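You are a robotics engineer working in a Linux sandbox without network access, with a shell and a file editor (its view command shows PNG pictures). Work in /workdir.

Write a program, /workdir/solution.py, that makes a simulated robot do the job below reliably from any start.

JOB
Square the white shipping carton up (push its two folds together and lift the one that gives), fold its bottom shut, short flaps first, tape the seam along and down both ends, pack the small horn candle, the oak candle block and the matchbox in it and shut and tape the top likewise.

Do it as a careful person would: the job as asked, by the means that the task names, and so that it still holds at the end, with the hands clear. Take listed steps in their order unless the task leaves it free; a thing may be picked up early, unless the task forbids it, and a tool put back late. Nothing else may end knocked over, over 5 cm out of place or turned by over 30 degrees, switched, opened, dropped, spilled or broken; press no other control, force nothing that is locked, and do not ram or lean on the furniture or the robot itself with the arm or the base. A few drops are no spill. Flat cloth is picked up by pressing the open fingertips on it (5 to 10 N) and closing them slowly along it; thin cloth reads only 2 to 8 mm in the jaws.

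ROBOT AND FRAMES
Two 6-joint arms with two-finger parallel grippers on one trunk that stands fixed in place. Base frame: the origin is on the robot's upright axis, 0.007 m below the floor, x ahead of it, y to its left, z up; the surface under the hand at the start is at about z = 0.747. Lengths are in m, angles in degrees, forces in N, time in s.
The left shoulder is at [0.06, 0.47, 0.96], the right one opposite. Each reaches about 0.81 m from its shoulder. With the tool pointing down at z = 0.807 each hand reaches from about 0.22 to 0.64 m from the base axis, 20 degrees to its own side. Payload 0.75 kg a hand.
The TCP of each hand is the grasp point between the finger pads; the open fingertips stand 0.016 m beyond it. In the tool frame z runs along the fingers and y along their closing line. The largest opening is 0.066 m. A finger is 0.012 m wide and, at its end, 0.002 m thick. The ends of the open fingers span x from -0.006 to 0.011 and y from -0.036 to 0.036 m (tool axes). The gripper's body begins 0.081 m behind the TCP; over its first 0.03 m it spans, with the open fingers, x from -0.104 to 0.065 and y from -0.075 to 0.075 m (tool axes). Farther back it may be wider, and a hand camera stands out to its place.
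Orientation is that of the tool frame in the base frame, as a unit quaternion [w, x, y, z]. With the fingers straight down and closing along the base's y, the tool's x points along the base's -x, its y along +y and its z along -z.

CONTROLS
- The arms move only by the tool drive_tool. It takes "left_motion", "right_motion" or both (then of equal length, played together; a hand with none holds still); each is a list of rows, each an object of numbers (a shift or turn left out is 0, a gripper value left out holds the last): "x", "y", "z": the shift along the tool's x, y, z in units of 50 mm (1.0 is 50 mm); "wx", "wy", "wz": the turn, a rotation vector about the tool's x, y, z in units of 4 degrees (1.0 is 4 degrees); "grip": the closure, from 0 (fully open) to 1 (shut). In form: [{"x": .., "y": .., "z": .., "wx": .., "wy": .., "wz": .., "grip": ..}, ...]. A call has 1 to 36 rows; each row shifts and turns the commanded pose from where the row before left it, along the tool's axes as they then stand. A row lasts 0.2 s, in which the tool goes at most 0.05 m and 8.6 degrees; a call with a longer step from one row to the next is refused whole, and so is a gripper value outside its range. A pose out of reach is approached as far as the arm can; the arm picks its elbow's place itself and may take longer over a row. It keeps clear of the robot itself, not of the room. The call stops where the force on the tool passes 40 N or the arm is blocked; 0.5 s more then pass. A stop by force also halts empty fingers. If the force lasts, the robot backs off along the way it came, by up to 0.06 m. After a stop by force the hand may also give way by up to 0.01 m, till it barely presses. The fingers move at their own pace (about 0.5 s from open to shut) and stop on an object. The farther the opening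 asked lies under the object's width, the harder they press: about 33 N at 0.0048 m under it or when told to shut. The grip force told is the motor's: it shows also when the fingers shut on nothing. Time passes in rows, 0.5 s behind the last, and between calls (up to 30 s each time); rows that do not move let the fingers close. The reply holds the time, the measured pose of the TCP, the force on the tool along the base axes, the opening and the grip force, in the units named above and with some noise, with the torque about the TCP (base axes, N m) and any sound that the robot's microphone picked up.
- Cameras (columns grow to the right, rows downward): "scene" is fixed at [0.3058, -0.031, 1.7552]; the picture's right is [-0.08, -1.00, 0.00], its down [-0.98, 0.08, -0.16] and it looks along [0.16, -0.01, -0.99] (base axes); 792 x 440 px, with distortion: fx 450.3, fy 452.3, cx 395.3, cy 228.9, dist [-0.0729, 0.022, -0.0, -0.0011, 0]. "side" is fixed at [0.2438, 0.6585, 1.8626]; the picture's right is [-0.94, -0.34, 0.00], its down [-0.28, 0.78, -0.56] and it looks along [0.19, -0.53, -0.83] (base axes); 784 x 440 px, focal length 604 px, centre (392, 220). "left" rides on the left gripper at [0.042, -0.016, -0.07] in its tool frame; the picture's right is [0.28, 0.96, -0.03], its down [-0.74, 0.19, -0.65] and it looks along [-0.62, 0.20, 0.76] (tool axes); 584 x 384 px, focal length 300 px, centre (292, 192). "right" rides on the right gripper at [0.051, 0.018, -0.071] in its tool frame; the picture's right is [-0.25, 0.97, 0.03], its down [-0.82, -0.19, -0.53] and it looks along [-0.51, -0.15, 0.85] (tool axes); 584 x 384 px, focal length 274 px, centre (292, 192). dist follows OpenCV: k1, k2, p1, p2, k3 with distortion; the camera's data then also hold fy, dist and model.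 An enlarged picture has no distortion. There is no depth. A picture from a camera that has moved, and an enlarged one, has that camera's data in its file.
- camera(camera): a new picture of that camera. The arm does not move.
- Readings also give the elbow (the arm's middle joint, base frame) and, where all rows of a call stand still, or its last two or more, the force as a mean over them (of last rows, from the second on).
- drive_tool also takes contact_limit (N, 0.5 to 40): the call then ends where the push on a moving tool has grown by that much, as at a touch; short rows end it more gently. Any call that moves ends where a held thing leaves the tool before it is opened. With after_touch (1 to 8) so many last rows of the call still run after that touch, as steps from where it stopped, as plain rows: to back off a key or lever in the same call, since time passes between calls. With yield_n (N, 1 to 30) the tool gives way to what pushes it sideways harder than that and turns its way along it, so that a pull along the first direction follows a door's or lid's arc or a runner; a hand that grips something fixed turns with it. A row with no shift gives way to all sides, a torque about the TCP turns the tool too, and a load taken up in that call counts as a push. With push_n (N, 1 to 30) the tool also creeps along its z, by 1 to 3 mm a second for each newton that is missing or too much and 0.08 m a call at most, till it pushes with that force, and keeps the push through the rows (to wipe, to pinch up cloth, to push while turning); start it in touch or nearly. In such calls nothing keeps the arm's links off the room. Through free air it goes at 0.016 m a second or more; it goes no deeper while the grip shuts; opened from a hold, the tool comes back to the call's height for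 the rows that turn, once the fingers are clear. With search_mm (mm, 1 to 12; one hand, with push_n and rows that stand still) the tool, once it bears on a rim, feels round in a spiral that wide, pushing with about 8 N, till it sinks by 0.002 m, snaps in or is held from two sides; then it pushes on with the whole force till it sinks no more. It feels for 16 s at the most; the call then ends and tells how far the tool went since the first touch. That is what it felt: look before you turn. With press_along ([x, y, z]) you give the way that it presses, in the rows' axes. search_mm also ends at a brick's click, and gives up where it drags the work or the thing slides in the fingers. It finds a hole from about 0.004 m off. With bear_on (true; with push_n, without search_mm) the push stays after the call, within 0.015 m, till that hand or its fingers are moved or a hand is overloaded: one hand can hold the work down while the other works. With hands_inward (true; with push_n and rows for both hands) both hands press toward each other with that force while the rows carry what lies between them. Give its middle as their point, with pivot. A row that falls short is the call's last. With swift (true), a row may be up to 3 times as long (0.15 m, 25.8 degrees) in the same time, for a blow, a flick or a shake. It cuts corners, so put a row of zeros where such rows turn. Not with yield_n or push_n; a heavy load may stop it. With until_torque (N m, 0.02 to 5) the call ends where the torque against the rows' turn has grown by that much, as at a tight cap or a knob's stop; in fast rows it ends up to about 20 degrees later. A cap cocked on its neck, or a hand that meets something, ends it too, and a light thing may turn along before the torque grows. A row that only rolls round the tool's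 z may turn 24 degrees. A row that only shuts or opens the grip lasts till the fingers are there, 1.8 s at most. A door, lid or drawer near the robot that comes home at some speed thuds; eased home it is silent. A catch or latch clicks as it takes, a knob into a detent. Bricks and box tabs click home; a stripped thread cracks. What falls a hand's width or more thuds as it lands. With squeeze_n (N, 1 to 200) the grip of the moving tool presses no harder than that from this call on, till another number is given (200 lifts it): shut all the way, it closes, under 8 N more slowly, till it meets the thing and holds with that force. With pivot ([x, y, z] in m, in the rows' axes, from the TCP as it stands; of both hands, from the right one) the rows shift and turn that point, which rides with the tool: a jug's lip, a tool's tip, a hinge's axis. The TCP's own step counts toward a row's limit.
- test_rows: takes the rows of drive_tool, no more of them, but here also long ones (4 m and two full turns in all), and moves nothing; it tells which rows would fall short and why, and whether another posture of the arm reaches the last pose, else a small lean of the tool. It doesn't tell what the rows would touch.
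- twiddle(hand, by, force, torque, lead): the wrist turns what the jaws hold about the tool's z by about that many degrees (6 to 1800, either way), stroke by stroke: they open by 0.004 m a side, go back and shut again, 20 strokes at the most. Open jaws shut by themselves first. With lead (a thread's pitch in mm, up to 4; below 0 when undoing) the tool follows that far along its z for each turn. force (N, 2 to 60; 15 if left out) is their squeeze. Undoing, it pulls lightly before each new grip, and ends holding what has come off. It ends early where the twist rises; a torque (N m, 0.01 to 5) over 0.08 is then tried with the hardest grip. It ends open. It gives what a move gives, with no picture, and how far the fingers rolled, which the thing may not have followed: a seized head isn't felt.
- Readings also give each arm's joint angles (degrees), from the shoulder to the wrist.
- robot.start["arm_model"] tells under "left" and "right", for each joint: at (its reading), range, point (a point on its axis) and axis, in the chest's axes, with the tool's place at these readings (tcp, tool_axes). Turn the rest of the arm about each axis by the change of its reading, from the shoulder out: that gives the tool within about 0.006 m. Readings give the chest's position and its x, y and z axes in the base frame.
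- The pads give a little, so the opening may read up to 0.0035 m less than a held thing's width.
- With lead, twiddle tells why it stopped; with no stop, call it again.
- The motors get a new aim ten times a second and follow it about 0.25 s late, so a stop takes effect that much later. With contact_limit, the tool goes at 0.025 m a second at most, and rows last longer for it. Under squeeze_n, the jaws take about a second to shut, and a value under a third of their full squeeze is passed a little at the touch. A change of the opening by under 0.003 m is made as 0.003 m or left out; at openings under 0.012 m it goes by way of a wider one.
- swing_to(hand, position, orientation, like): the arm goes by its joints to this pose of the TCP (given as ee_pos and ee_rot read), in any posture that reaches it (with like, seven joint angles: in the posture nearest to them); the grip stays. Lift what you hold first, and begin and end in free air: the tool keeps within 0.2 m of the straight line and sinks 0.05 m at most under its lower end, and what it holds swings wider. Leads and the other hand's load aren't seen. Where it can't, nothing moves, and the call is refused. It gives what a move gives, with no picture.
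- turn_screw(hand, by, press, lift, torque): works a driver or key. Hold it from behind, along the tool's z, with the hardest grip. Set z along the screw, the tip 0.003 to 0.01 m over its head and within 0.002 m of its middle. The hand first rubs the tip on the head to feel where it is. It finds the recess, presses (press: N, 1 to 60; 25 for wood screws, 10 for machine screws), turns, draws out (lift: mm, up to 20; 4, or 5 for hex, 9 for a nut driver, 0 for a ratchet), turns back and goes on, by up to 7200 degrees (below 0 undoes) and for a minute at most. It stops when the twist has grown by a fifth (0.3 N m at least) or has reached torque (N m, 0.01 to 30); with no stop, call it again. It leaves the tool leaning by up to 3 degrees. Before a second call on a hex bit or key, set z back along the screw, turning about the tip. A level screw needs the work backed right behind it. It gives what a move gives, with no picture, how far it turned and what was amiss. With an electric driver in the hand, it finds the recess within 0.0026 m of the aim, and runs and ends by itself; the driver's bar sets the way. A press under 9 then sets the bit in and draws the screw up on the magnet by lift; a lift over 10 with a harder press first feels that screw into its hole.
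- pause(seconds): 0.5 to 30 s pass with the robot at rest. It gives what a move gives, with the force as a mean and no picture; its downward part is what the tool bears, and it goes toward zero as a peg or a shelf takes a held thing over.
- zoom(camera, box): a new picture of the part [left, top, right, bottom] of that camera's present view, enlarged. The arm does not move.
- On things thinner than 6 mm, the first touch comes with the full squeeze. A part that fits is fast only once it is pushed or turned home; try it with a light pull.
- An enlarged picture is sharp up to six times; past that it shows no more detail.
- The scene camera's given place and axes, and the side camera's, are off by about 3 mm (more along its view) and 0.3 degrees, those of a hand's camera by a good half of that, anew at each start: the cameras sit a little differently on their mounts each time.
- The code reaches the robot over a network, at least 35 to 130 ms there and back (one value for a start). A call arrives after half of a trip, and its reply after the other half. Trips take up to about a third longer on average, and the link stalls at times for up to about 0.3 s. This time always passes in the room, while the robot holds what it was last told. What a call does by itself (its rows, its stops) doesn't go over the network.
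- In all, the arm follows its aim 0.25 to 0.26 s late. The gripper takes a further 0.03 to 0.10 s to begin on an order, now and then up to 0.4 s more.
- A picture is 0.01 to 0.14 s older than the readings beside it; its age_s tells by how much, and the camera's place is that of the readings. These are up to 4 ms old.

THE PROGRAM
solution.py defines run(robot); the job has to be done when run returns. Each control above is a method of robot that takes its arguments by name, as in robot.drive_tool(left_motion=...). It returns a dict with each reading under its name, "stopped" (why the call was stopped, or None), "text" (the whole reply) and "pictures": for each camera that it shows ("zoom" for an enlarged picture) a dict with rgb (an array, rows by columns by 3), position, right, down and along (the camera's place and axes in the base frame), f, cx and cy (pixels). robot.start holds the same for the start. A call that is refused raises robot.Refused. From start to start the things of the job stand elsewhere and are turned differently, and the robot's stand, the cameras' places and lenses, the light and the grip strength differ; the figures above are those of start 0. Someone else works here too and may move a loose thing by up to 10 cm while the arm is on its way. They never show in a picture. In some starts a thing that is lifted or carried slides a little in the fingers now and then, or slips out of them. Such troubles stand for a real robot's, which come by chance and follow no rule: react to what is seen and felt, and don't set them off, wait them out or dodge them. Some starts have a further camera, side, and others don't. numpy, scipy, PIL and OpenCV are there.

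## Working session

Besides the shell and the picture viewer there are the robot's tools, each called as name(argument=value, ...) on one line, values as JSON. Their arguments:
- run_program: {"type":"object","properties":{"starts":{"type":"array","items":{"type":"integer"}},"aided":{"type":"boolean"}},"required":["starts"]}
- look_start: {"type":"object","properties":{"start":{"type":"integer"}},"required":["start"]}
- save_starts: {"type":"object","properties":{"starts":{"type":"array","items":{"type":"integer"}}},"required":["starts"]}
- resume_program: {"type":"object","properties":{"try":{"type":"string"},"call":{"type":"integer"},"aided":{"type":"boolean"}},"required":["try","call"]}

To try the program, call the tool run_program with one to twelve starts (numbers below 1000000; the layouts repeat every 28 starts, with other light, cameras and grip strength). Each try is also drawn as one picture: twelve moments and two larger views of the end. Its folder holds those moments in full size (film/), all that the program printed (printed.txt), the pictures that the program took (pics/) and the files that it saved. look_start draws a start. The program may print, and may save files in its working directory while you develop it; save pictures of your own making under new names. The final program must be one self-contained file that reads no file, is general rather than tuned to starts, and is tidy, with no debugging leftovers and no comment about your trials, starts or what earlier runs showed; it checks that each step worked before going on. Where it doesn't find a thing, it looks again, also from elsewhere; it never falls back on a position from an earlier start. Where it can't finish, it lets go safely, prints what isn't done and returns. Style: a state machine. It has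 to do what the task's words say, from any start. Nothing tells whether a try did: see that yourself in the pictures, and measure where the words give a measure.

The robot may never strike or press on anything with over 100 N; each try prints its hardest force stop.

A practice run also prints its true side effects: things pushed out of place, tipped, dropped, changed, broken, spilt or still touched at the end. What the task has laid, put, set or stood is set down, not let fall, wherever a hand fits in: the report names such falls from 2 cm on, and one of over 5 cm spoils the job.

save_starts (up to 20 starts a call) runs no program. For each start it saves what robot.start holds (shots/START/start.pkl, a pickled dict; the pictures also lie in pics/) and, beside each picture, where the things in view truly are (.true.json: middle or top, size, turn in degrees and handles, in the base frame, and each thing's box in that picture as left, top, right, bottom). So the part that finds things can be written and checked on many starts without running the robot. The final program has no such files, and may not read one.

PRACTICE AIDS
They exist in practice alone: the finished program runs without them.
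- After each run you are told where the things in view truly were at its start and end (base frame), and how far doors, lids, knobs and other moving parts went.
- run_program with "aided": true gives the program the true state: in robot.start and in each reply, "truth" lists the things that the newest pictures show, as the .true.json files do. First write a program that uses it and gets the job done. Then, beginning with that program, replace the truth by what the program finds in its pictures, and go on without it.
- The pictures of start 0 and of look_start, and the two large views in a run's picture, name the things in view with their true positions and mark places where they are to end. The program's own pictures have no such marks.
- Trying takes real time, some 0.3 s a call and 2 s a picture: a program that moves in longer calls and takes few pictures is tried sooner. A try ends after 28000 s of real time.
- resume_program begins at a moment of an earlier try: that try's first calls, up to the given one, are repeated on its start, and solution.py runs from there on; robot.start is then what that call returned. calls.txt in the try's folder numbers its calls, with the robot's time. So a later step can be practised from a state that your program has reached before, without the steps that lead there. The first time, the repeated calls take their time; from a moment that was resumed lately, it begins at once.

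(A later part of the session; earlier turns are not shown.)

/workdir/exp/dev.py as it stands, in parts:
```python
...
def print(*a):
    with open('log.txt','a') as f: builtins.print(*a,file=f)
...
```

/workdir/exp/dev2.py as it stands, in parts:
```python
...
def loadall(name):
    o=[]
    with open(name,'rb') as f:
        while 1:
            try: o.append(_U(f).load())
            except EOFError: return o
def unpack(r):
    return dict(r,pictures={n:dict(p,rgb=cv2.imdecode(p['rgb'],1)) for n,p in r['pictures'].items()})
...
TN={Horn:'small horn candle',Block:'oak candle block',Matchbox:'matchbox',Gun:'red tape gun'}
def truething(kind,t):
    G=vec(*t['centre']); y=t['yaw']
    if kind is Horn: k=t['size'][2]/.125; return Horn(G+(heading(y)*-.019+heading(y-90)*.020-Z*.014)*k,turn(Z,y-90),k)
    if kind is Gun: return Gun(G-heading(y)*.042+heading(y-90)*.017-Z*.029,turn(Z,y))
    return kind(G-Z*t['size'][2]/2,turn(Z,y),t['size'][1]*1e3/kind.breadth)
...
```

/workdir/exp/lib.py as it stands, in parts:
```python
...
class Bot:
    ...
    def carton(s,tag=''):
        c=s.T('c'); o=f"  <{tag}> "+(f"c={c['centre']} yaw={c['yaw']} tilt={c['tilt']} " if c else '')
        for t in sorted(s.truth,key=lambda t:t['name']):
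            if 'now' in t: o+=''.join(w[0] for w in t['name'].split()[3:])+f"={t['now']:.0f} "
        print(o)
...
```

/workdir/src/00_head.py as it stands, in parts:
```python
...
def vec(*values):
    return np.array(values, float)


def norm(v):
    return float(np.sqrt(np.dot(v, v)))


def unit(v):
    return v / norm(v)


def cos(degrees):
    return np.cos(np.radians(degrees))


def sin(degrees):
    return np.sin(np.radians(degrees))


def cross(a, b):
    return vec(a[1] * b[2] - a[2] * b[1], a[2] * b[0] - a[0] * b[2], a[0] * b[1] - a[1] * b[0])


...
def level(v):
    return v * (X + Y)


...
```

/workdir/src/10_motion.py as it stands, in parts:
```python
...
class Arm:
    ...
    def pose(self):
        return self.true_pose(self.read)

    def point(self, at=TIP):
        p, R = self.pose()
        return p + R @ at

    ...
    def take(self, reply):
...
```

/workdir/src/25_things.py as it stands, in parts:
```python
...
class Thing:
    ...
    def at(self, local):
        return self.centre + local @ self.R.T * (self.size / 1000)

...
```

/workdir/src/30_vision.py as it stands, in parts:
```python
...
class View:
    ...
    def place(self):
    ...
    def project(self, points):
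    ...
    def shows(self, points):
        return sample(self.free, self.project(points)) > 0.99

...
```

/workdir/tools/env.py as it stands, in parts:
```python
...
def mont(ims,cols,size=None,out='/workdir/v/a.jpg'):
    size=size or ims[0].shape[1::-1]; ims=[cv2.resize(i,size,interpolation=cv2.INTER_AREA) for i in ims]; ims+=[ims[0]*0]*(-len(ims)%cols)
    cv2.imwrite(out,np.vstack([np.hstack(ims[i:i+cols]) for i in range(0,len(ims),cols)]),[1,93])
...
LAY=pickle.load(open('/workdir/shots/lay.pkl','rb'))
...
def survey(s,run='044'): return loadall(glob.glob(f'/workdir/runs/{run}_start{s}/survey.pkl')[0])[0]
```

run_program(starts=[12,13,14,5,40,41,42,33], aided=true)

```text
start 12: the program ran to its end; ended at 143 s after 106 calls; force stops 0; side effects: none; picture: runs/045_start12/film.png
truly, at the start (base frame, m): white shipping carton middle [0.34, -0.157, 0.737], turned -99.0 degrees; small horn candle middle [0.397, 0.062, 0.748], turned 84.0 degrees; white shipping carton inside top [0.296, -0.15, 0.813], turned -99.0 degrees; oak candle block middle [0.538, -0.135, 0.752], turned 125.0 degrees; matchbox middle [0.559, 0.068, 0.746], turned -149.0 degrees; red tape gun middle [0.415, -0.524, 0.764], turned 44.0 degrees; white shipping carton left wall middle [0.346, -0.122, 0.743], turned to 2.0 degrees (shut 90.0, open 0.0); white shipping carton back top flap middle [0.404, -0.319, 0.746], turned to 0.0 degrees (shut 90.0, open 0.0); white shipping carton left bottom flap middle [0.262, -0.109, 0.743], turned to 0.0 degrees (shut 90.0, open 0.0); folded blue t-shirt middle [0.382, 0.256, 0.766], turned -90.0 degrees; white shipping carton left top flap middle [0.43, -0.136, 0.743], turned to 0.0 degrees (shut 90.0, open 0.0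); white shipping carton back wall middle [0.316, -0.305, 0.746], turned to 178.0 degrees (shut 90.0, open 0.0); white shipping carton front bottom flap middle [0.252, -0.143, 0.737], turned to 0.0 degrees (shut 90.0, open 0.0); folded blue t-shirt middle [0.392, 0.26, 0.745], turned -93.0 degrees; white shipping carton front top flap middle [0.428, -0.171, 0.737], turned to 0.0 degrees (shut 90.0, open 0.0); white shipping carton back bottom flap middle [0.228, -0.291, 0.746], turned to 0.0 degrees (shut 90.0, open 0.0)
truly, at the end (base frame, m): white shipping carton middle [0.34, -0.157, 0.737], turned -99.0 degrees; small horn candle middle [0.397, 0.062, 0.748], turned 84.0 degrees; white shipping carton inside top [0.296, -0.15, 0.813], turned -99.0 degrees; oak candle block middle [0.538, -0.135, 0.752], turned 125.0 degrees; matchbox middle [0.559, 0.068, 0.746], turned -149.0 degrees; red tape gun middle [0.416, -0.523, 0.764], turned 39.0 degrees; white shipping carton right top flap middle [0.394, -0.353, 0.739], turned to -0.0 degrees (shut 90.0, open 0.0); white shipping carton back top flap middle [0.404, -0.319, 0.746], turned to 0.0 degrees (shut 90.0, open 0.0); white shipping carton back wall middle [0.316, -0.305, 0.746], turned to 178.0 degrees (shut 90.0, open 0.0); white shipping carton back bottom flap middle [0.228, -0.291, 0.746], turned to 0.0 degrees (shut 90.0, open 0.0); white shipping carton left bottom flap middle [0.262, -0.109, 0.743], turned to 0.0 degrees (shut 90.0, open 0.0); folded blue t-shirt middle [0.382, 0.256, 0.766], turned -90.0 degrees; white shipping carton front top flap middle [0.428, -0.171, 0.737], turned to 0.0 degrees (shut 90.0, open 0.0); white shipping carton front bottom flap middle [0.252, -0.143, 0.737],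 turned to 0.0 degrees (shut 90.0, open 0.0); folded blue t-shirt middle [0.392, 0.26, 0.745], turned -93.0 degrees; white shipping carton left top flap middle [0.43, -0.136, 0.743], turned to 0.0 degrees (shut 90.0, open 0.0)
truly, parts that move: white shipping carton left wall turns from 90 (shut) to 0 (open) degrees: 2 at the start, 2 to 2 on the way, 2 at the end; white shipping carton back top flap turns from 90 (shut) to 0 (open) degrees: 0 at the start, 0 to 0 on the way, 0 at the end; white shipping carton left bottom flap turns from 90 (shut) to 0 (open) degrees: 0 at the start, 0 to 0 on the way, 0 at the end; white shipping carton left top flap turns from 90 (shut) to 0 (open) degrees: 0 at the start, 0 to 0 on the way, 0 at the end; white shipping carton back wall turns from 90 (shut) to 0 (open) degrees: 178 at the start, 178 to 178 on the way, 178 at the end; white shipping carton front bottom flap turns from 90 (shut) to 0 (open) degrees: 0 at the start, 0 to 0 on the way, 0 at the end; white shipping carton front top flap turns from 90 (shut) to 0 (open) degrees: 0 at the start, 0 to 0 on the way, 0 at the end; white shipping carton back bottom flap turns from 90 (shut) to 0 (open) degrees: 0 at the start, 0 to 0 on the way, 0 at the end

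start 13: the program ran to its end; ended at 209 s after 168 calls; force stops 0; side effects: none; picture: runs/045_start13/film.png
truly, at the start (base frame, m): white shipping carton middle [0.422, -0.112, 0.746], turned -73.0 degrees; small horn candle middle [0.382, 0.089, 0.759], turned 85.0 degrees; white shipping carton inside top [0.38, -0.125, 0.823], turned -73.0 degrees; oak candle block middle [0.607, 0.105, 0.762], turned 13.0 degrees; matchbox middle [0.62, -0.125, 0.755], turned 137.0 degrees; white shipping carton back bottom flap middle [0.38, -0.281, 0.755], turned to 0.0 degrees (shut 90.0, open 0.0); white shipping carton back wall middle [0.465, -0.256, 0.755], turned to 178.0 degrees (shut 90.0, open 0.0); white shipping carton front bottom flap middle [0.337, -0.137, 0.746], turned to 0.0 degrees (shut 90.0, open 0.0); white shipping carton left wall middle [0.412, -0.078, 0.752], turned to 2.0 degrees (shut 90.0, open 0.0); white shipping carton left bottom flap middle [0.331, -0.103, 0.752], turned to 0.0 degrees (shut 90.0, open 0.0); folded blue t-shirt middle [0.442, 0.277, 0.775], turned -94.0 degrees; white shipping carton back top flap middle [0.55, -0.23, 0.755], turned to 0.0 degrees (shut 90.0, open 0.0); white shipping carton left top flap middle [0.494, -0.054, 0.752], turned to 0.0 degrees (shut 90.0, open 0.0); folded blue t-shirt middle [0.452, 0.28, 0.754], turned -97.0 degrees; white shipping carton front top flap middle [0.508, -0.087, 0.746], turned to 0.0 degrees (shut 90.0, open 0.0); red tape gun middle [0.475, -0.538, 0.773], turned 59.0 degrees
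truly, at the end (base frame, m): white shipping carton middle [0.422, -0.112, 0.746], turned -73.0 degrees; small horn candle middle [0.382, 0.089, 0.759], turned 85.0 degrees; white shipping carton inside top [0.38, -0.125, 0.823], turned -73.0 degrees; oak candle block middle [0.607, 0.105, 0.762], turned 13.0 degrees; matchbox middle [0.62, -0.125, 0.755], turned 137.0 degrees; red tape gun middle [0.49, -0.533, 0.773], turned 56.0 degrees; white shipping carton left bottom flap middle [0.331, -0.103, 0.752], turned to 0.0 degrees (shut 90.0, open 0.0); white shipping carton front bottom flap middle [0.337, -0.137, 0.746], turned to 0.0 degrees (shut 90.0, open 0.0); white shipping carton right bottom flap middle [0.394, -0.314, 0.749], turned to -0.0 degrees (shut 90.0, open 0.0); white shipping carton back bottom flap middle [0.38, -0.281, 0.755], turned to 0.0 degrees (shut 90.0, open 0.0); white shipping carton back wall middle [0.465, -0.256, 0.755], turned to 178.0 degrees (shut 90.0, open 0.0); white shipping carton right top flap middle [0.556, -0.265, 0.749], turned to -0.0 degrees (shut 90.0, open 0.0); white shipping carton left wall middle [0.412, -0.078, 0.752], turned to 2.0 degrees (shut 90.0, open 0.0); white shipping carton back top flap middle [0.55, -0.23, 0.755], turned to 0.0 degrees (shut 90.0, open 0.0); white shipping carton left top flap middle [0.494, -0.054, 0.752], turned to 0.0 degrees (shut 90.0, open 0.0); white shipping carton front top flap middle [0.508, -0.087, 0.746], turned to 0.0 degrees (shut 90.0, open 0.0)
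truly, parts that move: white shipping carton back bottom flap turns from 90 (shut) to 0 (open) degrees: 0 at the start, 0 to 0 on the way, 0 at the end; white shipping carton back wall turns from 90 (shut) to 0 (open) degrees: 178 at the start, 178 to 178 on the way, 178 at the end; white shipping carton front bottom flap turns from 90 (shut) to 0 (open) degrees: 0 at the start, 0 to 0 on the way, 0 at the end; white shipping carton left wall turns from 90 (shut) to 0 (open) degrees: 2 at the start, 2 to 2 on the way, 2 at the end; white shipping carton left bottom flap turns from 90 (shut) to 0 (open) degrees: 0 at the start, 0 to 0 on the way, 0 at the end; white shipping carton back top flap turns from 90 (shut) to 0 (open) degrees: 0 at the start, 0 to 0 on the way, 0 at the end; white shipping carton left top flap turns from 90 (shut) to 0 (open) degrees: 0 at the start, 0 to 0 on the way, 0 at the end; white shipping carton front top flap turns from 90 (shut) to 0 (open) degrees: 0 at the start, 0 to 0 on the way, 0 at the end

start 14: the program ran to its end; ended at 215 s after 167 calls; force stops 0; side effects: none; picture: runs/045_start14/film.png
truly, at the start (base frame, m): white shipping carton middle [0.407, -0.069, 0.735], turned -106.0 degrees; small horn candle middle [0.333, 0.117, 0.747], turned 116.0 degrees; white shipping carton inside top [0.364, -0.057, 0.812], turned -106.0 degrees; oak candle block middle [0.453, 0.102, 0.751], turned -85.0 degrees; matchbox middle [0.573, 0.04, 0.745], turned -84.0 degrees; folded blue t-shirt middle [0.39, 0.306, 0.765], turned -89.0 degrees; folded blue t-shirt middle [0.4, 0.31, 0.743], turned -92.0 degrees; white shipping carton left bottom flap middle [0.335, -0.012, 0.742], turned to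 0.0 degrees (shut 90.0, open 0.0); white shipping carton left wall middle [0.417, -0.036, 0.742], turned to 2.0 degrees (shut 90.0, open 0.0); white shipping carton front bottom flap middle [0.322, -0.044, 0.735], turned to 0.0 degrees (shut 90.0, open 0.0); white shipping carton left top flap middle [0.498, -0.06, 0.742], turned to 0.0 degrees (shut 90.0, open 0.0); white shipping carton back bottom flap middle [0.279, -0.188, 0.744], turned to 0.0 degrees (shut 90.0, open 0.0); white shipping carton back wall middle [0.364, -0.213, 0.744], turned to 178.0 degrees (shut 90.0, open 0.0); white shipping carton right bottom flap middle [0.273, -0.223, 0.738], turned to -0.0 degrees (shut 90.0, open 0.0); white shipping carton front top flap middle [0.492, -0.094, 0.735], turned to 0.0 degrees (shut 90.0, open 0.0); white shipping carton right wall middle [0.354, -0.247, 0.738], turned to 2.0 degrees (shut 90.0, open 0.0)
truly, at the end (base frame, m): white shipping carton middle [0.407, -0.069, 0.735], turned -106.0 degrees; small horn candle middle [0.333, 0.117, 0.747], turned 116.0 degrees; white shipping carton inside top [0.364, -0.057, 0.812], turned -106.0 degrees; oak candle block middle [0.453, 0.102, 0.751], turned -85.0 degrees; matchbox middle [0.573, 0.04, 0.745], turned -84.0 degrees; red tape gun middle [0.454, -0.475, 0.762], turned 50.0 degrees; white shipping carton front bottom flap middle [0.322, -0.044, 0.735], turned to 0.0 degrees (shut 90.0, open 0.0); white shipping carton back bottom flap middle [0.279, -0.188, 0.744], turned to 0.0 degrees (shut 90.0, open 0.0); white shipping carton left bottom flap middle [0.335, -0.012, 0.742], turned to 0.0 degrees (shut 90.0, open 0.0); white shipping carton right bottom flap middle [0.273, -0.223, 0.738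], turned to -0.0 degrees (shut 90.0, open 0.0); white shipping carton back wall middle [0.364, -0.213, 0.744], turned to 178.0 degrees (shut 90.0, open 0.0); white shipping carton left wall middle [0.417, -0.036, 0.742], turned to 2.0 degrees (shut 90.0, open 0.0); white shipping carton right wall middle [0.354, -0.247, 0.738], turned to 2.0 degrees (shut 90.0, open 0.0); white shipping carton right top flap middle [0.436, -0.271, 0.738], turned to -0.0 degrees (shut 90.0, open 0.0); white shipping carton front top flap middle [0.492, -0.094, 0.735], turned to 0.0 degrees (shut 90.0, open 0.0); white shipping carton back top flap middle [0.45, -0.238, 0.744], turned to 0.0 degrees (shut 90.0, open 0.0)
truly, parts that move: white shipping carton left bottom flap turns from 90 (shut) to 0 (open) degrees: 0 at the start, 0 to 0 on the way, 0 at the end; white shipping carton left wall turns from 90 (shut) to 0 (open) degrees: 2 at the start, 2 to 2 on the way, 2 at the end; white shipping carton front bottom flap turns from 90 (shut) to 0 (open) degrees: 0 at the start, 0 to 0 on the way, 0 at the end; white shipping carton left top flap turns from 90 (shut) to 0 (open) degrees: 0 at the start, 0 to 0 on the way, 0 at the end; white shipping carton back bottom flap turns from 90 (shut) to 0 (open) degrees: 0 at the start, 0 to 0 on the way, 0 at the end; white shipping carton back wall turns from 90 (shut) to 0 (open) degrees: 178 at the start, 178 to 178 on the way, 178 at the end; white shipping carton right bottom flap turns from 90 (shut) to 0 (open) degrees: -0 at the start, -0 to -0 on the way, -0 at the end; white shipping carton front top flap turns from 90 (shut) to 0 (open) degrees: 0 at the start, 0 to 0 on the way, 0 at the end

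start 5: the program ran to its end; ended at 192 s after 163 calls; force stops 0; side effects: none; picture: runs/045_start5/film.png
truly, at the start (base frame, m): white shipping carton middle [0.432, -0.222, 0.74], turned -107.0 degrees; small horn candle middle [0.349, 0.006, 0.752], turned 110.0 degrees; white shipping carton inside top [0.389, -0.209, 0.817], turned -107.0 degrees; oak candle block middle [0.508, -0.013, 0.757], turned 51.0 degrees; matchbox middle [0.592, -0.078, 0.75], turned 90.0 degrees; white shipping carton back wall middle [0.387, -0.365, 0.749], turned to 178.0 degrees (shut 90.0, open 0.0); white shipping carton back bottom flap middle [0.302, -0.338, 0.749], turned to 0.0 degrees (shut 90.0, open 0.0); white shipping carton right bottom flap middle [0.295, -0.373, 0.743], turned to -0.0 degrees (shut 90.0, open 0.0); white shipping carton back top flap middle [0.471, -0.392, 0.749], turned to 0.0 degrees (shut 90.0, open 0.0); folded blue t-shirt middle [0.424, 0.188, 0.769], turned -95.0 degrees; folded blue t-shirt middle [0.434, 0.191, 0.748], turned -97.0 degrees; white shipping carton front bottom flap middle [0.347, -0.195, 0.74], turned to 0.0 degrees (shut 90.0, open 0.0); white shipping carton left bottom flap middle [0.361, -0.163, 0.746], turned to 0.0 degrees (shut 90.0, open 0.0); red tape gun middle [0.42, -0.58, 0.767], turned -36.0 degrees; white shipping carton left wall middle [0.442, -0.189, 0.746], turned to 2.0 degrees (shut 90.0, open 0.0); white shipping carton front top flap middle [0.517, -0.249, 0.74], turned to 0.0 degrees (shut 90.0, open 0.0)
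truly, at the end (base frame, m): white shipping carton middle [0.432, -0.222, 0.74], turned -107.0 degrees; small horn candle middle [0.349, 0.006, 0.752], turned 110.0 degrees; white shipping carton inside top [0.389, -0.209, 0.817], turned -107.0 degrees; oak candle block middle [0.508, -0.013, 0.757], turned 51.0 degrees; matchbox middle [0.592, -0.078, 0.75], turned 90.0 degrees; red tape gun middle [0.42, -0.596, 0.767], turned -33.0 degrees; white shipping carton back top flap middle [0.471, -0.392, 0.749], turned to 0.0 degrees (shut 90.0, open 0.0); white shipping carton back wall middle [0.387, -0.365, 0.749], turned to 178.0 degrees (shut 90.0, open 0.0); white shipping carton right bottom flap middle [0.295, -0.373, 0.743], turned to -0.0 degrees (shut 90.0, open 0.0); white shipping carton back bottom flap middle [0.302, -0.338, 0.749], turned to 0.0 degrees (shut 90.0, open 0.0); white shipping carton front top flap middle [0.517, -0.249, 0.74], turned to 0.0 degrees (shut 90.0, open 0.0); white shipping carton left bottom flap middle [0.361, -0.163, 0.746], turned to 0.0 degrees (shut 90.0, open 0.0); white shipping carton front bottom flap middle [0.347, -0.195, 0.74], turned to 0.0 degrees (shut 90.0, open 0.0); folded blue t-shirt middle [0.424, 0.188, 0.769], turned -95.0 degrees; white shipping carton left top flap middle [0.523, -0.214, 0.746], turned to 0.0 degrees (shut 90.0, open 0.0); white shipping carton left wall middle [0.442, -0.189, 0.746], turned to 2.0 degrees (shut 90.0, open 0.0)
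truly, parts that move: white shipping carton back wall turns from 90 (shut) to 0 (open) degrees: 178 at the start, 178 to 178 on the way, 178 at the end; white shipping carton back bottom flap turns from 90 (shut) to 0 (open) degrees: 0 at the start, 0 to 0 on the way, 0 at the end; white shipping carton right bottom flap turns from 90 (shut) to 0 (open) degrees: -0 at the start, -0 to -0 on the way, -0 at the end; white shipping carton back top flap turns from 90 (shut) to 0 (open) degrees: 0 at the start, 0 to 0 on the way, 0 at the end; white shipping carton front bottom flap turns from 90 (shut) to 0 (open) degrees: 0 at the start, 0 to 0 on the way, 0 at the end; white shipping carton left bottom flap turns from 90 (shut) to 0 (open) degrees: 0 at the start, 0 to 0 on the way, 0 at the end; white shipping carton left wall turns from 90 (shut) to 0 (open) degrees: 2 at the start, 2 to 2 on the way, 2 at the end; white shipping carton front top flap turns from 90 (shut) to 0 (open) degrees: 0 at the start, 0 to 0 on the way, 0 at the end

start 40: the program ran to its end; ended at 238 s after 202 calls; force stops 0; side effects: none; picture: runs/045_start40/film.png
truly, at the start (base frame, m): white shipping carton middle [0.34, -0.157, 0.737], turned -99.0 degrees; small horn candle middle [0.397, 0.062, 0.748], turned 84.0 degrees; white shipping carton inside top [0.296, -0.15, 0.813], turned -99.0 degrees; oak candle block middle [0.538, -0.135, 0.752], turned 125.0 degrees; matchbox middle [0.559, 0.068, 0.746], turned -149.0 degrees; white shipping carton back top flap middle [0.404, -0.319, 0.746], turned to 0.0 degrees (shut 90.0, open 0.0); red tape gun middle [0.415, -0.524, 0.764], turned 44.0 degrees; white shipping carton back wall middle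 [0.316, -0.305, 0.746], turned to 178.0 degrees (shut 90.0, open 0.0); white shipping carton left bottom flap middle [0.262, -0.109, 0.743], turned to 0.0 degrees (shut 90.0, open 0.0); white shipping carton front top flap middle [0.428, -0.171, 0.737], turned to 0.0 degrees (shut 90.0, open 0.0); white shipping carton left wall middle [0.346, -0.122, 0.743], turned to 2.0 degrees (shut 90.0, open 0.0); folded blue t-shirt middle [0.382, 0.256, 0.766], turned -90.0 degrees; white shipping carton left top flap middle [0.43, -0.136, 0.743], turned to 0.0 degrees (shut 90.0, open 0.0); white shipping carton back bottom flap middle [0.228, -0.291, 0.746], turned to 0.0 degrees (shut 90.0, open 0.0); white shipping carton front bottom flap middle [0.252, -0.143, 0.737], turned to 0.0 degrees (shut 90.0, open 0.0); folded blue t-shirt middle [0.392, 0.26, 0.745], turned -93.0 degrees
truly, at the end (base frame, m): white shipping carton middle [0.34, -0.157, 0.737], turned -99.0 degrees; small horn candle middle [0.397, 0.062, 0.748], turned 84.0 degrees; white shipping carton inside top [0.296, -0.15, 0.813], turned -99.0 degrees; oak candle block middle [0.538, -0.135, 0.752], turned 125.0 degrees; matchbox middle [0.559, 0.068, 0.746], turned -149.0 degrees; red tape gun middle [0.42, -0.518, 0.764], turned 46.0 degrees; white shipping carton right top flap middle [0.394, -0.353, 0.739], turned to -0.0 degrees (shut 90.0, open 0.0); white shipping carton back top flap middle [0.404, -0.319, 0.746], turned to 0.0 degrees (shut 90.0, open 0.0); white shipping carton back wall middle [0.316, -0.305, 0.746], turned to 178.0 degrees (shut 90.0, open 0.0); white shipping carton left bottom flap middle [0.262, -0.109, 0.743], turned to 0.0 degrees (shut 90.0, open 0.0); white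 shipping carton front bottom flap middle [0.252, -0.143, 0.737], turned to 0.0 degrees (shut 90.0, open 0.0); white shipping carton back bottom flap middle [0.228, -0.291, 0.746], turned to 0.0 degrees (shut 90.0, open 0.0); white shipping carton left wall middle [0.346, -0.122, 0.743], turned to 2.0 degrees (shut 90.0, open 0.0); white shipping carton front top flap middle [0.428, -0.171, 0.737], turned to 0.0 degrees (shut 90.0, open 0.0); white shipping carton left top flap middle [0.43, -0.136, 0.743], turned to 0.0 degrees (shut 90.0, open 0.0)
truly, parts that move: white shipping carton back top flap turns from 90 (shut) to 0 (open) degrees: 0 at the start, 0 to 0 on the way, 0 at the end; white shipping carton back wall turns from 90 (shut) to 0 (open) degrees: 178 at the start, 178 to 178 on the way, 178 at the end; white shipping carton left bottom flap turns from 90 (shut) to 0 (open) degrees: 0 at the start, 0 to 0 on the way, 0 at the end; white shipping carton front top flap turns from 90 (shut) to 0 (open) degrees: 0 at the start, 0 to 0 on the way, 0 at the end; white shipping carton left wall turns from 90 (shut) to 0 (open) degrees: 2 at the start, 2 to 2 on the way, 2 at the end; white shipping carton left top flap turns from 90 (shut) to 0 (open) degrees: 0 at the start, 0 to 0 on the way, 0 at the end; white shipping carton back bottom flap turns from 90 (shut) to 0 (open) degrees: 0 at the start, 0 to 0 on the way, 0 at the end; white shipping carton front bottom flap turns from 90 (shut) to 0 (open) degrees: 0 at the start, 0 to 0 on the way, 0 at the end

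start 41: the program did not end by itself; ended at 94 s after 57 calls; force stops 0; side effects: none; picture: runs/045_start41/film.png
truly, at the start (base frame, m): white shipping carton middle [0.422, -0.112, 0.746], turned -73.0 degrees; small horn candle middle [0.382, 0.089, 0.759], turned 85.0 degrees; white shipping carton inside top [0.38, -0.125, 0.823], turned -73.0 degrees; oak candle block middle [0.607, 0.105, 0.762], turned 13.0 degrees; matchbox middle [0.62, -0.125, 0.755], turned 137.0 degrees; white shipping carton back wall middle [0.465, -0.256, 0.755], turned to 178.0 degrees (shut 90.0, open 0.0); white shipping carton back bottom flap middle [0.38, -0.281, 0.755], turned to 0.0 degrees (shut 90.0, open 0.0); white shipping carton back top flap middle [0.55, -0.23, 0.755], turned to 0.0 degrees (shut 90.0, open 0.0); white shipping carton left wall middle [0.412, -0.078, 0.752], turned to 2.0 degrees (shut 90.0, open 0.0); white shipping carton left bottom flap middle [0.331, -0.103, 0.752], turned to 0.0 degrees (shut 90.0, open 0.0); folded blue t-shirt middle [0.442, 0.277, 0.775], turned -94.0 degrees; white shipping carton left top flap middle [0.494, -0.054, 0.752], turned to 0.0 degrees (shut 90.0, open 0.0); red tape gun middle [0.475, -0.538, 0.773], turned 59.0 degrees; white shipping carton front bottom flap middle [0.337, -0.137, 0.746], turned to 0.0 degrees (shut 90.0, open 0.0); folded blue t-shirt middle [0.452, 0.28, 0.754], turned -97.0 degrees; white shipping carton front top flap middle [0.508, -0.087, 0.746], turned to 0.0 degrees (shut 90.0, open 0.0)
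truly, at the end (base frame, m): white shipping carton middle [0.422, -0.112, 0.746], turned -73.0 degrees; small horn candle middle [0.382, 0.089, 0.759], turned 85.0 degrees; white shipping carton inside top [0.38, -0.125, 0.823], turned -73.0 degrees; oak candle block middle [0.607, 0.105, 0.762], turned 13.0 degrees; matchbox middle [0.62, -0.125, 0.755], turned 137.0 degrees; red tape gun middle [0.475, -0.538, 0.773], turned 59.0 degrees; white shipping carton left bottom flap middle [0.331, -0.103, 0.752], turned to 0.0 degrees (shut 90.0, open 0.0); white shipping carton right bottom flap middle [0.394, -0.314, 0.749], turned to -0.0 degrees (shut 90.0, open 0.0); white shipping carton front bottom flap middle [0.337, -0.137, 0.746], turned to 0.0 degrees (shut 90.0, open 0.0); white shipping carton right wall middle [0.475, -0.29, 0.749], turned to 2.0 degrees (shut 90.0, open 0.0); white shipping carton back bottom flap middle [0.38, -0.281, 0.755], turned to 0.0 degrees (shut 90.0, open 0.0); white shipping carton back wall middle [0.465, -0.256, 0.755], turned to 178.0 degrees (shut 90.0, open 0.0); white shipping carton right top flap middle [0.556, -0.265, 0.749], turned to -0.0 degrees (shut 90.0, open 0.0); white shipping carton left wall middle [0.412, -0.078, 0.752], turned to 2.0 degrees (shut 90.0, open 0.0); white shipping carton back top flap middle [0.55, -0.23, 0.755], turned to 0.0 degrees (shut 90.0, open 0.0); white shipping carton left top flap middle [0.494, -0.054, 0.752], turned to 0.0 degrees (shut 90.0, open 0.0)
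truly, parts that move: white shipping carton back wall turns from 90 (shut) to 0 (open) degrees: 178 at the start, 178 to 178 on the way, 178 at the end; white shipping carton back bottom flap turns from 90 (shut) to 0 (open) degrees: 0 at the start, 0 to 0 on the way, 0 at the end; white shipping carton back top flap turns from 90 (shut) to 0 (open) degrees: 0 at the start, 0 to 0 on the way, 0 at the end; white shipping carton left wall turns from 90 (shut) to 0 (open) degrees: 2 at the start, 2 to 2 on the way, 2 at the end; white shipping carton left bottom flap turns from 90 (shut) to 0 (open) degrees: 0 at the start, 0 to 0 on the way, 0 at the end; white shipping carton left top flap turns from 90 (shut) to 0 (open) degrees: 0 at the start, 0 to 0 on the way, 0 at the end; white shipping carton front bottom flap turns from 90 (shut) to 0 (open) degrees: 0 at the start, 0 to 0 on the way, 0 at the end; white shipping carton front top flap turns from 90 (shut) to 0 (open) degrees: 0 at the start, 0 to 0 on the way, 0 at the end

start 42: the program ran to its end; ended at 253 s after 200 calls; force stops 0; side effects: none; picture: runs/045_start42/film.png
truly, at the start (base frame, m): white shipping carton middle [0.407, -0.069, 0.735], turned -106.0 degrees; small horn candle middle [0.333, 0.117, 0.747], turned 116.0 degrees; white shipping carton inside top [0.364, -0.057, 0.812], turned -106.0 degrees; oak candle block middle [0.453, 0.102, 0.751], turned -85.0 degrees; matchbox middle [0.573, 0.04, 0.745], turned -84.0 degrees; folded blue t-shirt middle [0.39, 0.306, 0.765], turned -89.0 degrees; white shipping carton back wall middle [0.364, -0.213, 0.744], turned to 178.0 degrees (shut 90.0, open 0.0); folded blue t-shirt middle [0.4, 0.31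, 0.743], turned -92.0 degrees; white shipping carton back top flap middle [0.45, -0.238, 0.744], turned to 0.0 degrees (shut 90.0, open 0.0); white shipping carton back bottom flap middle [0.279, -0.188, 0.744], turned to 0.0 degrees (shut 90.0, open 0.0); white shipping carton right bottom flap middle [0.273, -0.223, 0.738], turned to -0.0 degrees (shut 90.0, open 0.0); white shipping carton left wall middle [0.417, -0.036, 0.742], turned to 2.0 degrees (shut 90.0, open 0.0); white shipping carton front top flap middle [0.492, -0.094, 0.735], turned to 0.0 degrees (shut 90.0, open 0.0); white shipping carton front bottom flap middle [0.322, -0.044, 0.735], turned to 0.0 degrees (shut 90.0, open 0.0); white shipping carton left bottom flap middle [0.335, -0.012, 0.742], turned to 0.0 degrees (shut 90.0, open 0.0); white shipping carton left top flap middle [0.498, -0.06, 0.742], turned to 0.0 degrees (shut 90.0, open 0.0)
truly, at the end (base frame, m): white shipping carton middle [0.407, -0.069, 0.735], turned -106.0 degrees; small horn candle middle [0.333, 0.117, 0.747], turned 116.0 degrees; white shipping carton inside top [0.364, -0.057, 0.812], turned -106.0 degrees; oak candle block middle [0.453, 0.102, 0.751], turned -85.0 degrees; matchbox middle [0.573, 0.04, 0.745], turned -84.0 degrees; red tape gun middle [0.447, -0.456, 0.762], turned 50.0 degrees; white shipping carton left wall middle [0.417, -0.036, 0.742], turned to 2.0 degrees (shut 90.0, open 0.0); white shipping carton left bottom flap middle [0.335, -0.012, 0.742], turned to 0.0 degrees (shut 90.0, open 0.0); white shipping carton front bottom flap middle [0.322, -0.044, 0.735], turned to 0.0 degrees (shut 90.0, open 0.0); white shipping carton left top flap middle [0.498, -0.06, 0.742], turned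 to 0.0 degrees (shut 90.0, open 0.0); white shipping carton front top flap middle [0.492, -0.094, 0.735], turned to 0.0 degrees (shut 90.0, open 0.0); white shipping carton back wall middle [0.364, -0.213, 0.744], turned to 178.0 degrees (shut 90.0, open 0.0); white shipping carton back bottom flap middle [0.279, -0.188, 0.744], turned to 0.0 degrees (shut 90.0, open 0.0); white shipping carton back top flap middle [0.45, -0.238, 0.744], turned to 0.0 degrees (shut 90.0, open 0.0); white shipping carton right bottom flap middle [0.273, -0.223, 0.738], turned to -0.0 degrees (shut 90.0, open 0.0); carton leaflet middle [0.741, -0.157, 0.866], turned -90.0 degrees
truly, parts that move: white shipping carton back wall turns from 90 (shut) to 0 (open) degrees: 178 at the start, 178 to 178 on the way, 178 at the end; white shipping carton back top flap turns from 90 (shut) to 0 (open) degrees: 0 at the start, 0 to 0 on the way, 0 at the end; white shipping carton back bottom flap turns from 90 (shut) to 0 (open) degrees: 0 at the start, 0 to 0 on the way, 0 at the end; white shipping carton right bottom flap turns from 90 (shut) to 0 (open) degrees: -0 at the start, -0 to -0 on the way, -0 at the end; white shipping carton left wall turns from 90 (shut) to 0 (open) degrees: 2 at the start, 2 to 2 on the way, 2 at the end; white shipping carton front top flap turns from 90 (shut) to 0 (open) degrees: 0 at the start, 0 to 0 on the way, 0 at the end; white shipping carton front bottom flap turns from 90 (shut) to 0 (open) degrees: 0 at the start, 0 to 0 on the way, 0 at the end; white shipping carton left bottom flap turns from 90 (shut) to 0 (open) degrees: 0 at the start, 0 to 0 on the way, 0 at the end

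start 33: the program ran to its end; ended at 212 s after 171 calls; force stops 0; side effects: none; picture: runs/045_start33/film.png
truly, at the start (base frame, m): white shipping carton middle [0.432, -0.222, 0.74], turned -107.0 degrees; small horn candle middle [0.349, 0.006, 0.752], turned 110.0 degrees; white shipping carton inside top [0.389, -0.209, 0.817], turned -107.0 degrees; oak candle block middle [0.508, -0.013, 0.757], turned 51.0 degrees; matchbox middle [0.592, -0.078, 0.75], turned 90.0 degrees; white shipping carton back wall middle [0.387, -0.365, 0.749], turned to 178.0 degrees (shut 90.0, open 0.0); white shipping carton back top flap middle [0.471, -0.392, 0.749], turned to 0.0 degrees (shut 90.0, open 0.0); white shipping carton back bottom flap middle [0.302, -0.338, 0.749], turned to 0.0 degrees (shut 90.0, open 0.0); white shipping carton right bottom flap middle [0.295, -0.373, 0.743], turned to -0.0 degrees (shut 90.0, open 0.0); folded blue t-shirt middle [0.424, 0.188, 0.769], turned -95.0 degrees; white shipping carton front top flap middle [0.517, -0.249, 0.74], turned to 0.0 degrees (shut 90.0, open 0.0); folded blue t-shirt middle [0.434, 0.191, 0.748], turned -97.0 degrees; white shipping carton left wall middle [0.442, -0.189, 0.746], turned to 2.0 degrees (shut 90.0, open 0.0); red tape gun middle [0.42, -0.58, 0.767], turned -36.0 degrees; white shipping carton left top flap middle [0.523, -0.214, 0.746], turned to 0.0 degrees (shut 90.0, open 0.0); white shipping carton front bottom flap middle [0.347, -0.195, 0.74], turned to 0.0 degrees (shut 90.0, open 0.0)
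truly, at the end (base frame, m): white shipping carton middle [0.432, -0.222, 0.74], turned -107.0 degrees; small horn candle middle [0.349, 0.006, 0.752], turned 110.0 degrees; white shipping carton inside top [0.389, -0.209, 0.817], turned -107.0 degrees; oak candle block middle [0.508, -0.013, 0.757], turned 51.0 degrees; matchbox middle [0.592, -0.078, 0.75], turned 90.0 degrees; red tape gun middle [0.425, -0.595, 0.767], turned -35.0 degrees; white shipping carton right top flap middle [0.457, -0.424, 0.743], turned to -0.0 degrees (shut 90.0, open 0.0); folded blue t-shirt middle [0.424, 0.188, 0.769], turned -95.0 degrees; white shipping carton back top flap middle [0.471, -0.392, 0.749], turned to 0.0 degrees (shut 90.0, open 0.0); white shipping carton back wall middle [0.387, -0.365, 0.749], turned to 178.0 degrees (shut 90.0, open 0.0); white shipping carton right bottom flap middle [0.295, -0.373, 0.743], turned to -0.0 degrees (shut 90.0, open 0.0); white shipping carton back bottom flap middle [0.302, -0.338, 0.749], turned to 0.0 degrees (shut 90.0, open 0.0); blue t-shirt middle [0.698, 0.15, 0.77], its own corners (two of the hem, then the upper outer ends) [[0.777, 0.146, 0.74], [0.705, 0.145, 0.74], [0.66, 0.253, 0.739], [0.745, 0.068, 0.739]], the middle of its top edge [0.617, 0.181, 0.743], 20% lying open; white shipping carton front top flap middle [0.517, -0.249, 0.74], turned to 0.0 degrees (shut 90.0, open 0.0); white shipping carton left bottom flap middle [0.361, -0.163, 0.746], turned to 0.0 degrees (shut 90.0, open 0.0); white shipping carton front bottom flap middle [0.347, -0.195, 0.74], turned to 0.0 degrees (shut 90.0, open 0.0)
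truly, parts that move: white shipping carton back wall turns from 90 (shut) to 0 (open) degrees: 178 at the start, 178 to 178 on the way, 178 at the end; white shipping carton back top flap turns from 90 (shut) to 0 (open) degrees: 0 at the start, 0 to 0 on the way, 0 at the end; white shipping carton back bottom flap turns from 90 (shut) to 0 (open) degrees: 0 at the start, 0 to 0 on the way, 0 at the end; white shipping carton right bottom flap turns from 90 (shut) to 0 (open) degrees: -0 at the start, -0 to -0 on the way, -0 at the end; white shipping carton front top flap turns from 90 (shut) to 0 (open) degrees: 0 at the start, 0 to 0 on the way, 0 at the end; white shipping carton left wall turns from 90 (shut) to 0 (open) degrees: 2 at the start, 2 to 2 on the way, 2 at the end; white shipping carton left top flap turns from 90 (shut) to 0 (open) degrees: 0 at the start, 0 to 0 on the way, 0 at the end; white shipping carton front bottom flap turns from 90 (shut) to 0 (open) degrees: 0 at the start, 0 to 0 on the way, 0 at the end
```

```bash
cd /workdir && for s in 12 13 14 5 40 42 33; do echo "== $s"; grep -v '^  !' runs/045_start$s/log.txt | sed 's/[(),]//g'; grep -c 'left the' runs/045_start$s/log.txt; done; ls runs/045_start41; tail -3 runs/045_start41/{printed,log,calls}.txt | cut -c1-300; free -m; du -sh runs; df -h . | tail -1
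```

```text
== 12
0 24 0 0.81 0.0218 [26.5 13]
0 5 0 0.85 0.022 [27.0 14]
7 8 12 0.83 0.022 [26.8 13]
STOPPED 104 141.9 stopped in row 5 right hand: the held thing left the tool; the commanded pose is now the measured one
^^^^^^^^^^^^^^^^^^^^^^^^^^^^^^^^^^^^^^^^^^^^^^^^^^
  File "solution.py" line 906 in move
    return self.play{arm: s[1:] + s[-1:] * rest for arm s in steps.items} **options
           ~~~~~~~~~^^^^^^^^^^^^^^^^^^^^^^^^^^^^^^^^^^^^^^^^^^^^^^^^^^^^^^^^^^^^^^^^^^^^^
  File "solution.py" line 949 in play
    raise Troublereply['stopped'] or 'a pose was out of reach'
<run_path>.Trouble: stopped in row 5 right hand: the held thing left the tool; the commanded pose is now the measured one

2
== 13
0 24 0 0.76 0.0216 [31.5 13]
0 5 0 0.73 0.0219 [31.8 14]
7 8 12 0.8 0.0219 [32.1 14]
14 6 25 0.84 0.0219 [32.3 4 32.1 4 19.5 12]
14 14 25 0.84 0.0219 [32.2 13]
11 22 25 0.81 0.0219 [31.8 1 32.2 1 19.3 15]
14 14 33 0.87 0.0219 [32.2 7]
4 20 0 0.78 0.0219 [31.9 1 32.3 2 19.0 14]
0
== 14
0 24 0 0.77 0.0218 [24.0 14]
0 5 0 0.79 0.0219 [24.0 12]
7 8 12 0.84 0.0219 [24.1 14]
14 6 25 0.88 0.0221 [24.0 7]
14 14 25 0.88 0.0219 [24.3 14]
11 22 25 0.89 0.0218 [24.3 14]
14 14 33 0.94 0.0219 [24.3 6 24.0 6 23.5 6 23.9 6 14.2 6 12.6 6]
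4 20 0 0.79 0.0218 [23.9 14]
0
== 5
0 24 0 0.79 0.0218 [32.9 0 32.8 0 20.4 12]
0 5 0 0.78 0.0218 [33.3 13]
7 8 12 0.84 0.0218 [32.9 0 33.1 0 19.6 13]
14 6 25 0.86 0.0218 [32.9 1 32.8 0 19.8 12]
14 14 25 0.84 0.0218 [32.6 1 33.3 1 19.9 13]
11 22 25 0.87 0.0218 [33.0 1 32.8 1 20.6 14]
STOPPED 161 189.9 stopped in row 4 right hand: the held thing left the tool; the commanded pose is now the measured one
 o=[]
    ~~~~~~^^^^^^^^^^^^^^^^^^^^^^^^^^^^^^^^^^
  File "solution.py" line 906 in move
    return self.play{arm: s[1:] + s[-1:] * rest for arm s in steps.items} **options
           ~~~~~~~~~^^^^^^^^^^^^^^^^^^^^^^^^^^^^^^^^^^^^^^^^^^^^^^^^^^^^^^^^^^^^^^^^^^^^^
  File "solution.py" line 949 in play
    raise Troublereply['stopped'] or 'a pose was out of reach'
<run_path>.Trouble: stopped in row 4 right hand: the held thing left the tool; the commanded pose is now the measured one

2
== 40
0 24 0 0.78 0.0216 [28.3 13]
14 4 33 0.84 0.0218 [28.4 5 27.9 5 28.2 5 16.9 5 13.9 5 11.3 5]
11 28 25 0.83 0.0218 [28.1 0 28.0 0 28.2 1 17.7 14]
8 22 12 0.84 0.0218 [27.5 2 27.6 2 28.4 3 17.1 14]
8 14 12 0.85 0.0218 [28.3 1 27.9 0 27.9 1 16.6 13]
14 22 40 0.89 0.0218 [27.6 1 28.3 1 27.8 1 17.1 7]
0 30 0 0.79 0.0216 [28.0 13]
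14 8 45 0.91 0.0228 [27.8 0 27.8 0 28.0 0 16.8 0 13.9 0 10.9 0]
0
== 42
0 24 0 0.84 0.0217 [32.9 0 32.2 0 20.3 14]
14 4 33 0.88 0.0219 [33.3 0 32.9 0 19.6 4 20.3 4 13.7 4 14.0 4]
11 28 25 0.91 0.0217 [33.2 0 32.6 0 20.3 14]
8 22 12 0.9 0.0217 [32.9 0 32.7 0 20.0 14]
8 14 12 0.87 0.0217 [32.8 0 32.2 0 20.6 14]
14 22 40 0.9 0.0217 [32.5 0 33.4 0 20.2 7]
0 30 0 0.86 0.0217 [33.2 1 33.1 1 20.1 13]
14 8 45 0.88 0.0219 [33.0 6 32.8 6 19.9 6 19.7 6 13.1 6 13.2 6]
0
== 33
0 24 0 0.76 0.0216 [33.1 13]
14 4 33 0.81 0.0218 [32.7 4 33.2 4 20.2 4 20.6 4 13.4 4 13.9 4]
11 28 25 0.87 0.0216 [32.9 6 32.6 8]
8 22 12 0.83 0.0218 [33.3 4 33.6 5 19.7 13]
8 14 12 0.83 0.0218 [33.2 2 32.5 1 20.7 14]
14 22 40 0.81 0.0218 [32.8 1 33.5 0 20.3 9]
0 30 0 0.81 0.0216 [32.6 13]
File "solution.py" line 1184 in run
    if Rr.easebackedway0Z*.08<-3 or b.slackRrRr.solveway[0]<-.012: logxht'unreach'; continue
                                            ~~~~~~~^^^^^^^^^^^^^^^^^^^^
  File "solution.py" line 970 in slack
    balls = arm.ballsq
  File "solution.py" line 255 in balls
    p R points _ = self.chainq + self.offsets
                                 ~~^~~~~~~~~~~~~~
TypeError: unsupported operand types for +: 'NoneType' and 'float'

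0
calls.txt
film
film.png
pics
printed.txt
rec.pkl
solution.py
survey.pkl
               total        used        free      shared  buff/cache   available
Mem:            3983         333        3683          13         181        3650
Swap:              0           0           0
1.1G	runs
/dev/vda        252G  2.5G   79G   4% /tail: option used in invalid context -- 3
```

```bash
cd /workdir && cat runs/045_start41/printed.txt | tail -n 3; tail -n 2 runs/045_start41/calls.txt
cat > /tmp/t4.py <<'E'
exec(open('/workdir/tools/env.py').read()); ims=[]
for s in (40,42):
    L=loadall(f'runs/045_start{s}/rec.pkl'); P=[r for n,k,r in L if n=='camera']
    for r in (P[-7],P[-6]): ims.append(unpack(r)['pictures']['right']['rgb'][...,::-1])
    fs=sorted(glob.glob(f'runs/045_start{s}/film/*')); print([f.split('/')[-1] for f in fs]); ims.append(cv2.imread(fs[10]))
mont(ims,3,(440,290))
L=loadall(f'runs/045_start12/rec.pkl')
for n,k,r in L[-12:]: print(n,r.get('clock'),r.get('right_width'),r.get('right_gripper_force'),[(t['centre'],t['yaw'],t['tilt']) for t in r.get('truth') or [] if 'gun' in t['name']],r.get('stopped'))
E
python3 /tmp/t4.py
```

```text
56 77.6 s camera
57 94.2 s drive_tool
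['00_0s.png', '01_18s.png', '02_31s.png', '03_50s.png', '04_72s.png', '05_102s.png', '06_114s.png', '07_137s.png', '08_160s.png', '09_189s.png', '10_211s.png', '11_238s.png']
['00_0s.png', '01_17s.png', '02_42s.png', '03_58s.png', '04_76s.png', '05_102s.png', '06_114s.png', '07_136s.png', '08_162s.png', '09_192s.png', '10_226s.png', '11_253s.png']
drive_tool 131.9 0.0499 0.0 [([0.422, -0.525, 0.764], 43.0, 0)] None
drive_tool 133.1 0.0499 0.2 [([0.422, -0.525, 0.764], 43.0, 0)] None
drive_tool 134.2 0.0499 0.1 [([0.422, -0.525, 0.764], 43.0, 0)] None
pause 135.3 0.0499 0.0 [([0.422, -0.525, 0.764], 43.0, 0)] None
camera None None None [([0.422, -0.525, 0.764], 43.0, 0)] None
drive_tool 136.2 0.0499 0.1 [([0.422, -0.525, 0.764], 43.0, 0)] None
drive_tool 137.6 0.0499 0.0 [([0.422, -0.525, 0.764], 43.0, 0)] None
drive_tool 138.8 0.022 27.1 [([0.421, -0.524, 0.764], 43.0, 0)] None
drive_tool 140.2 0.022 27.4 [([0.423, -0.522, 0.797], 44.0, 12)] None
drive_tool 141.9 0.0 19.7 [([0.416, -0.523, 0.764], 39.0, 0)] stopped in row 5 (right hand): the held thing left the tool; the commanded pose is now the measured one
swing_to 142.7 0.0 20.3 [([0.416, -0.523, 0.764], 39.0, 0)] None
swing_to 143.4 0.0 20.3 [([0.416, -0.523, 0.764], 39.0, 0)] None
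```

View /workdir/v/a.jpg

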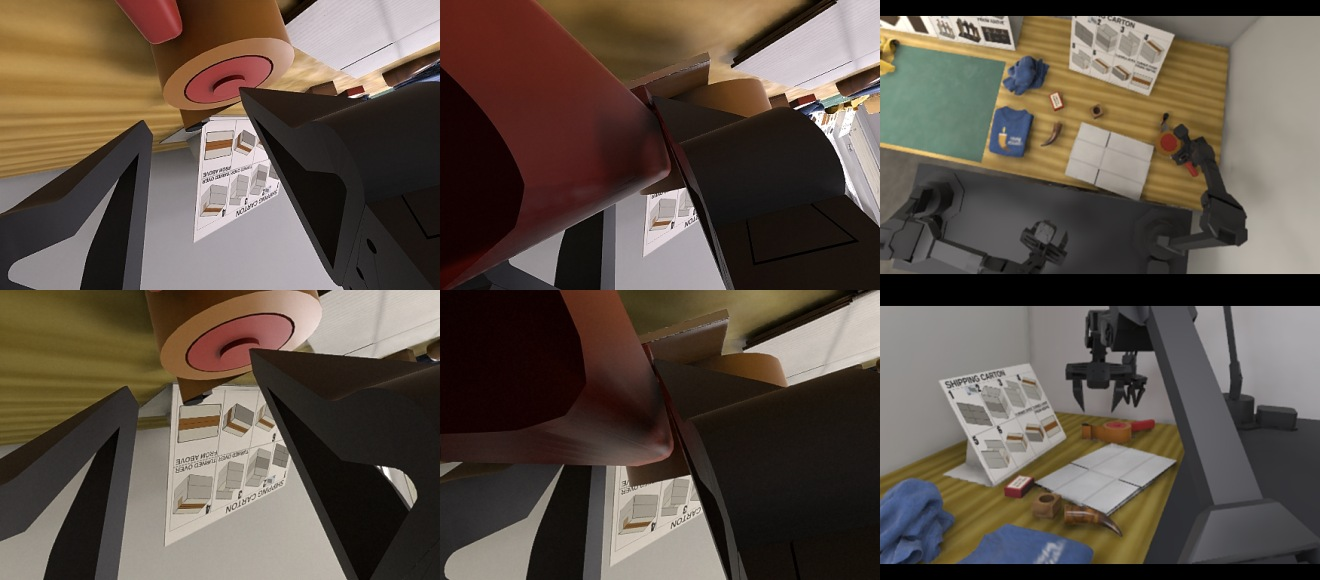

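```bash
cd /workdir && cat > /tmp/t4.py <<'E'
exec(open('/workdir/tools/env.py').read()); ims=[]
for s in (40,42,33,14):
    b,T=survey(s,'045'); Rr=b.right; last=None
    off=b.carton.centre-LAY[s%28]['flat'][0]-.185*LAY[s%28]['flat'][1]; off[2]=0
    for n,k,r in loadall(f'runs/045_start{s}/rec.pkl')[57:]:
        b.take(r)
        if n=='camera' and Rr.width<.03:
            t=[t for t in r['truth'] if 'gun' in t['name']][0]; p,R=Rr.pose(); tl=np.degrees(np.arccos(-R[2,2]))
            if tl>30 and t['tilt']!=last:
                e=unit(level(R[:,2])); c=vec(*t['centre'])+off; e1=e*cos(t['tilt'])-Z*sin(t['tilt']); up=cross(e1,cross(Z,e)); d=Rr.point()-c
                print(s,round(tl),t['tilt'],Rr.squeeze,'tip in gun',round(d@e1*1e3+42),round(d@up*1e3+29),'rel tilt',round(tl+t['tilt']))
            last=t['tilt']
        elif n=='camera': last=None
    g=truething(Gun,T[TN[Gun]]); g.centre+=off
    V=sorted([v for v in b.survey if v.shows(g.at(np.array([[20,0,29.]]))[None]).all()],key=lambda v:norm(v.place()-g.centre))
    for v in V[:2]: 
        c=v.project(g.at(vec(30,0,29))); w=.11*v.focal[0]/norm(v.eye-g.centre); ims.append(cv2.resize(cv2.getRectSubPix(v.rgb[...,::-1].copy(),(int(2*w),int(2*w)),tuple(c.tolist())),(330,330),interpolation=cv2.INTER_CUBIC))
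mont(ims,4)
E
python3 /tmp/t4.py
```

```text
40 33 5 28.4 tip in gun 18 12 rel tilt 38
40 40 1 27.6 tip in gun 17 25 rel tilt 41
40 40 7 17.1 tip in gun 17 26 rel tilt 47
40 45 0 27.8 tip in gun 17 11 rel tilt 45
42 33 0 33.3 tip in gun 14 8 rel tilt 33
42 33 4 19.6 tip in gun 14 8 rel tilt 37
42 40 0 32.5 tip in gun 14 25 rel tilt 40
42 40 7 20.2 tip in gun 14 24 rel tilt 47
42 45 6 33.0 tip in gun 16 6 rel tilt 51
33 33 4 32.7 tip in gun 13 10 rel tilt 37
33 40 1 32.8 tip in gun 16 23 rel tilt 41
33 40 0 33.5 tip in gun 16 24 rel tilt 40
33 40 9 20.3 tip in gun 16 31 rel tilt 49
14 33 6 24.3 tip in gun 17 14 rel tilt 39
```

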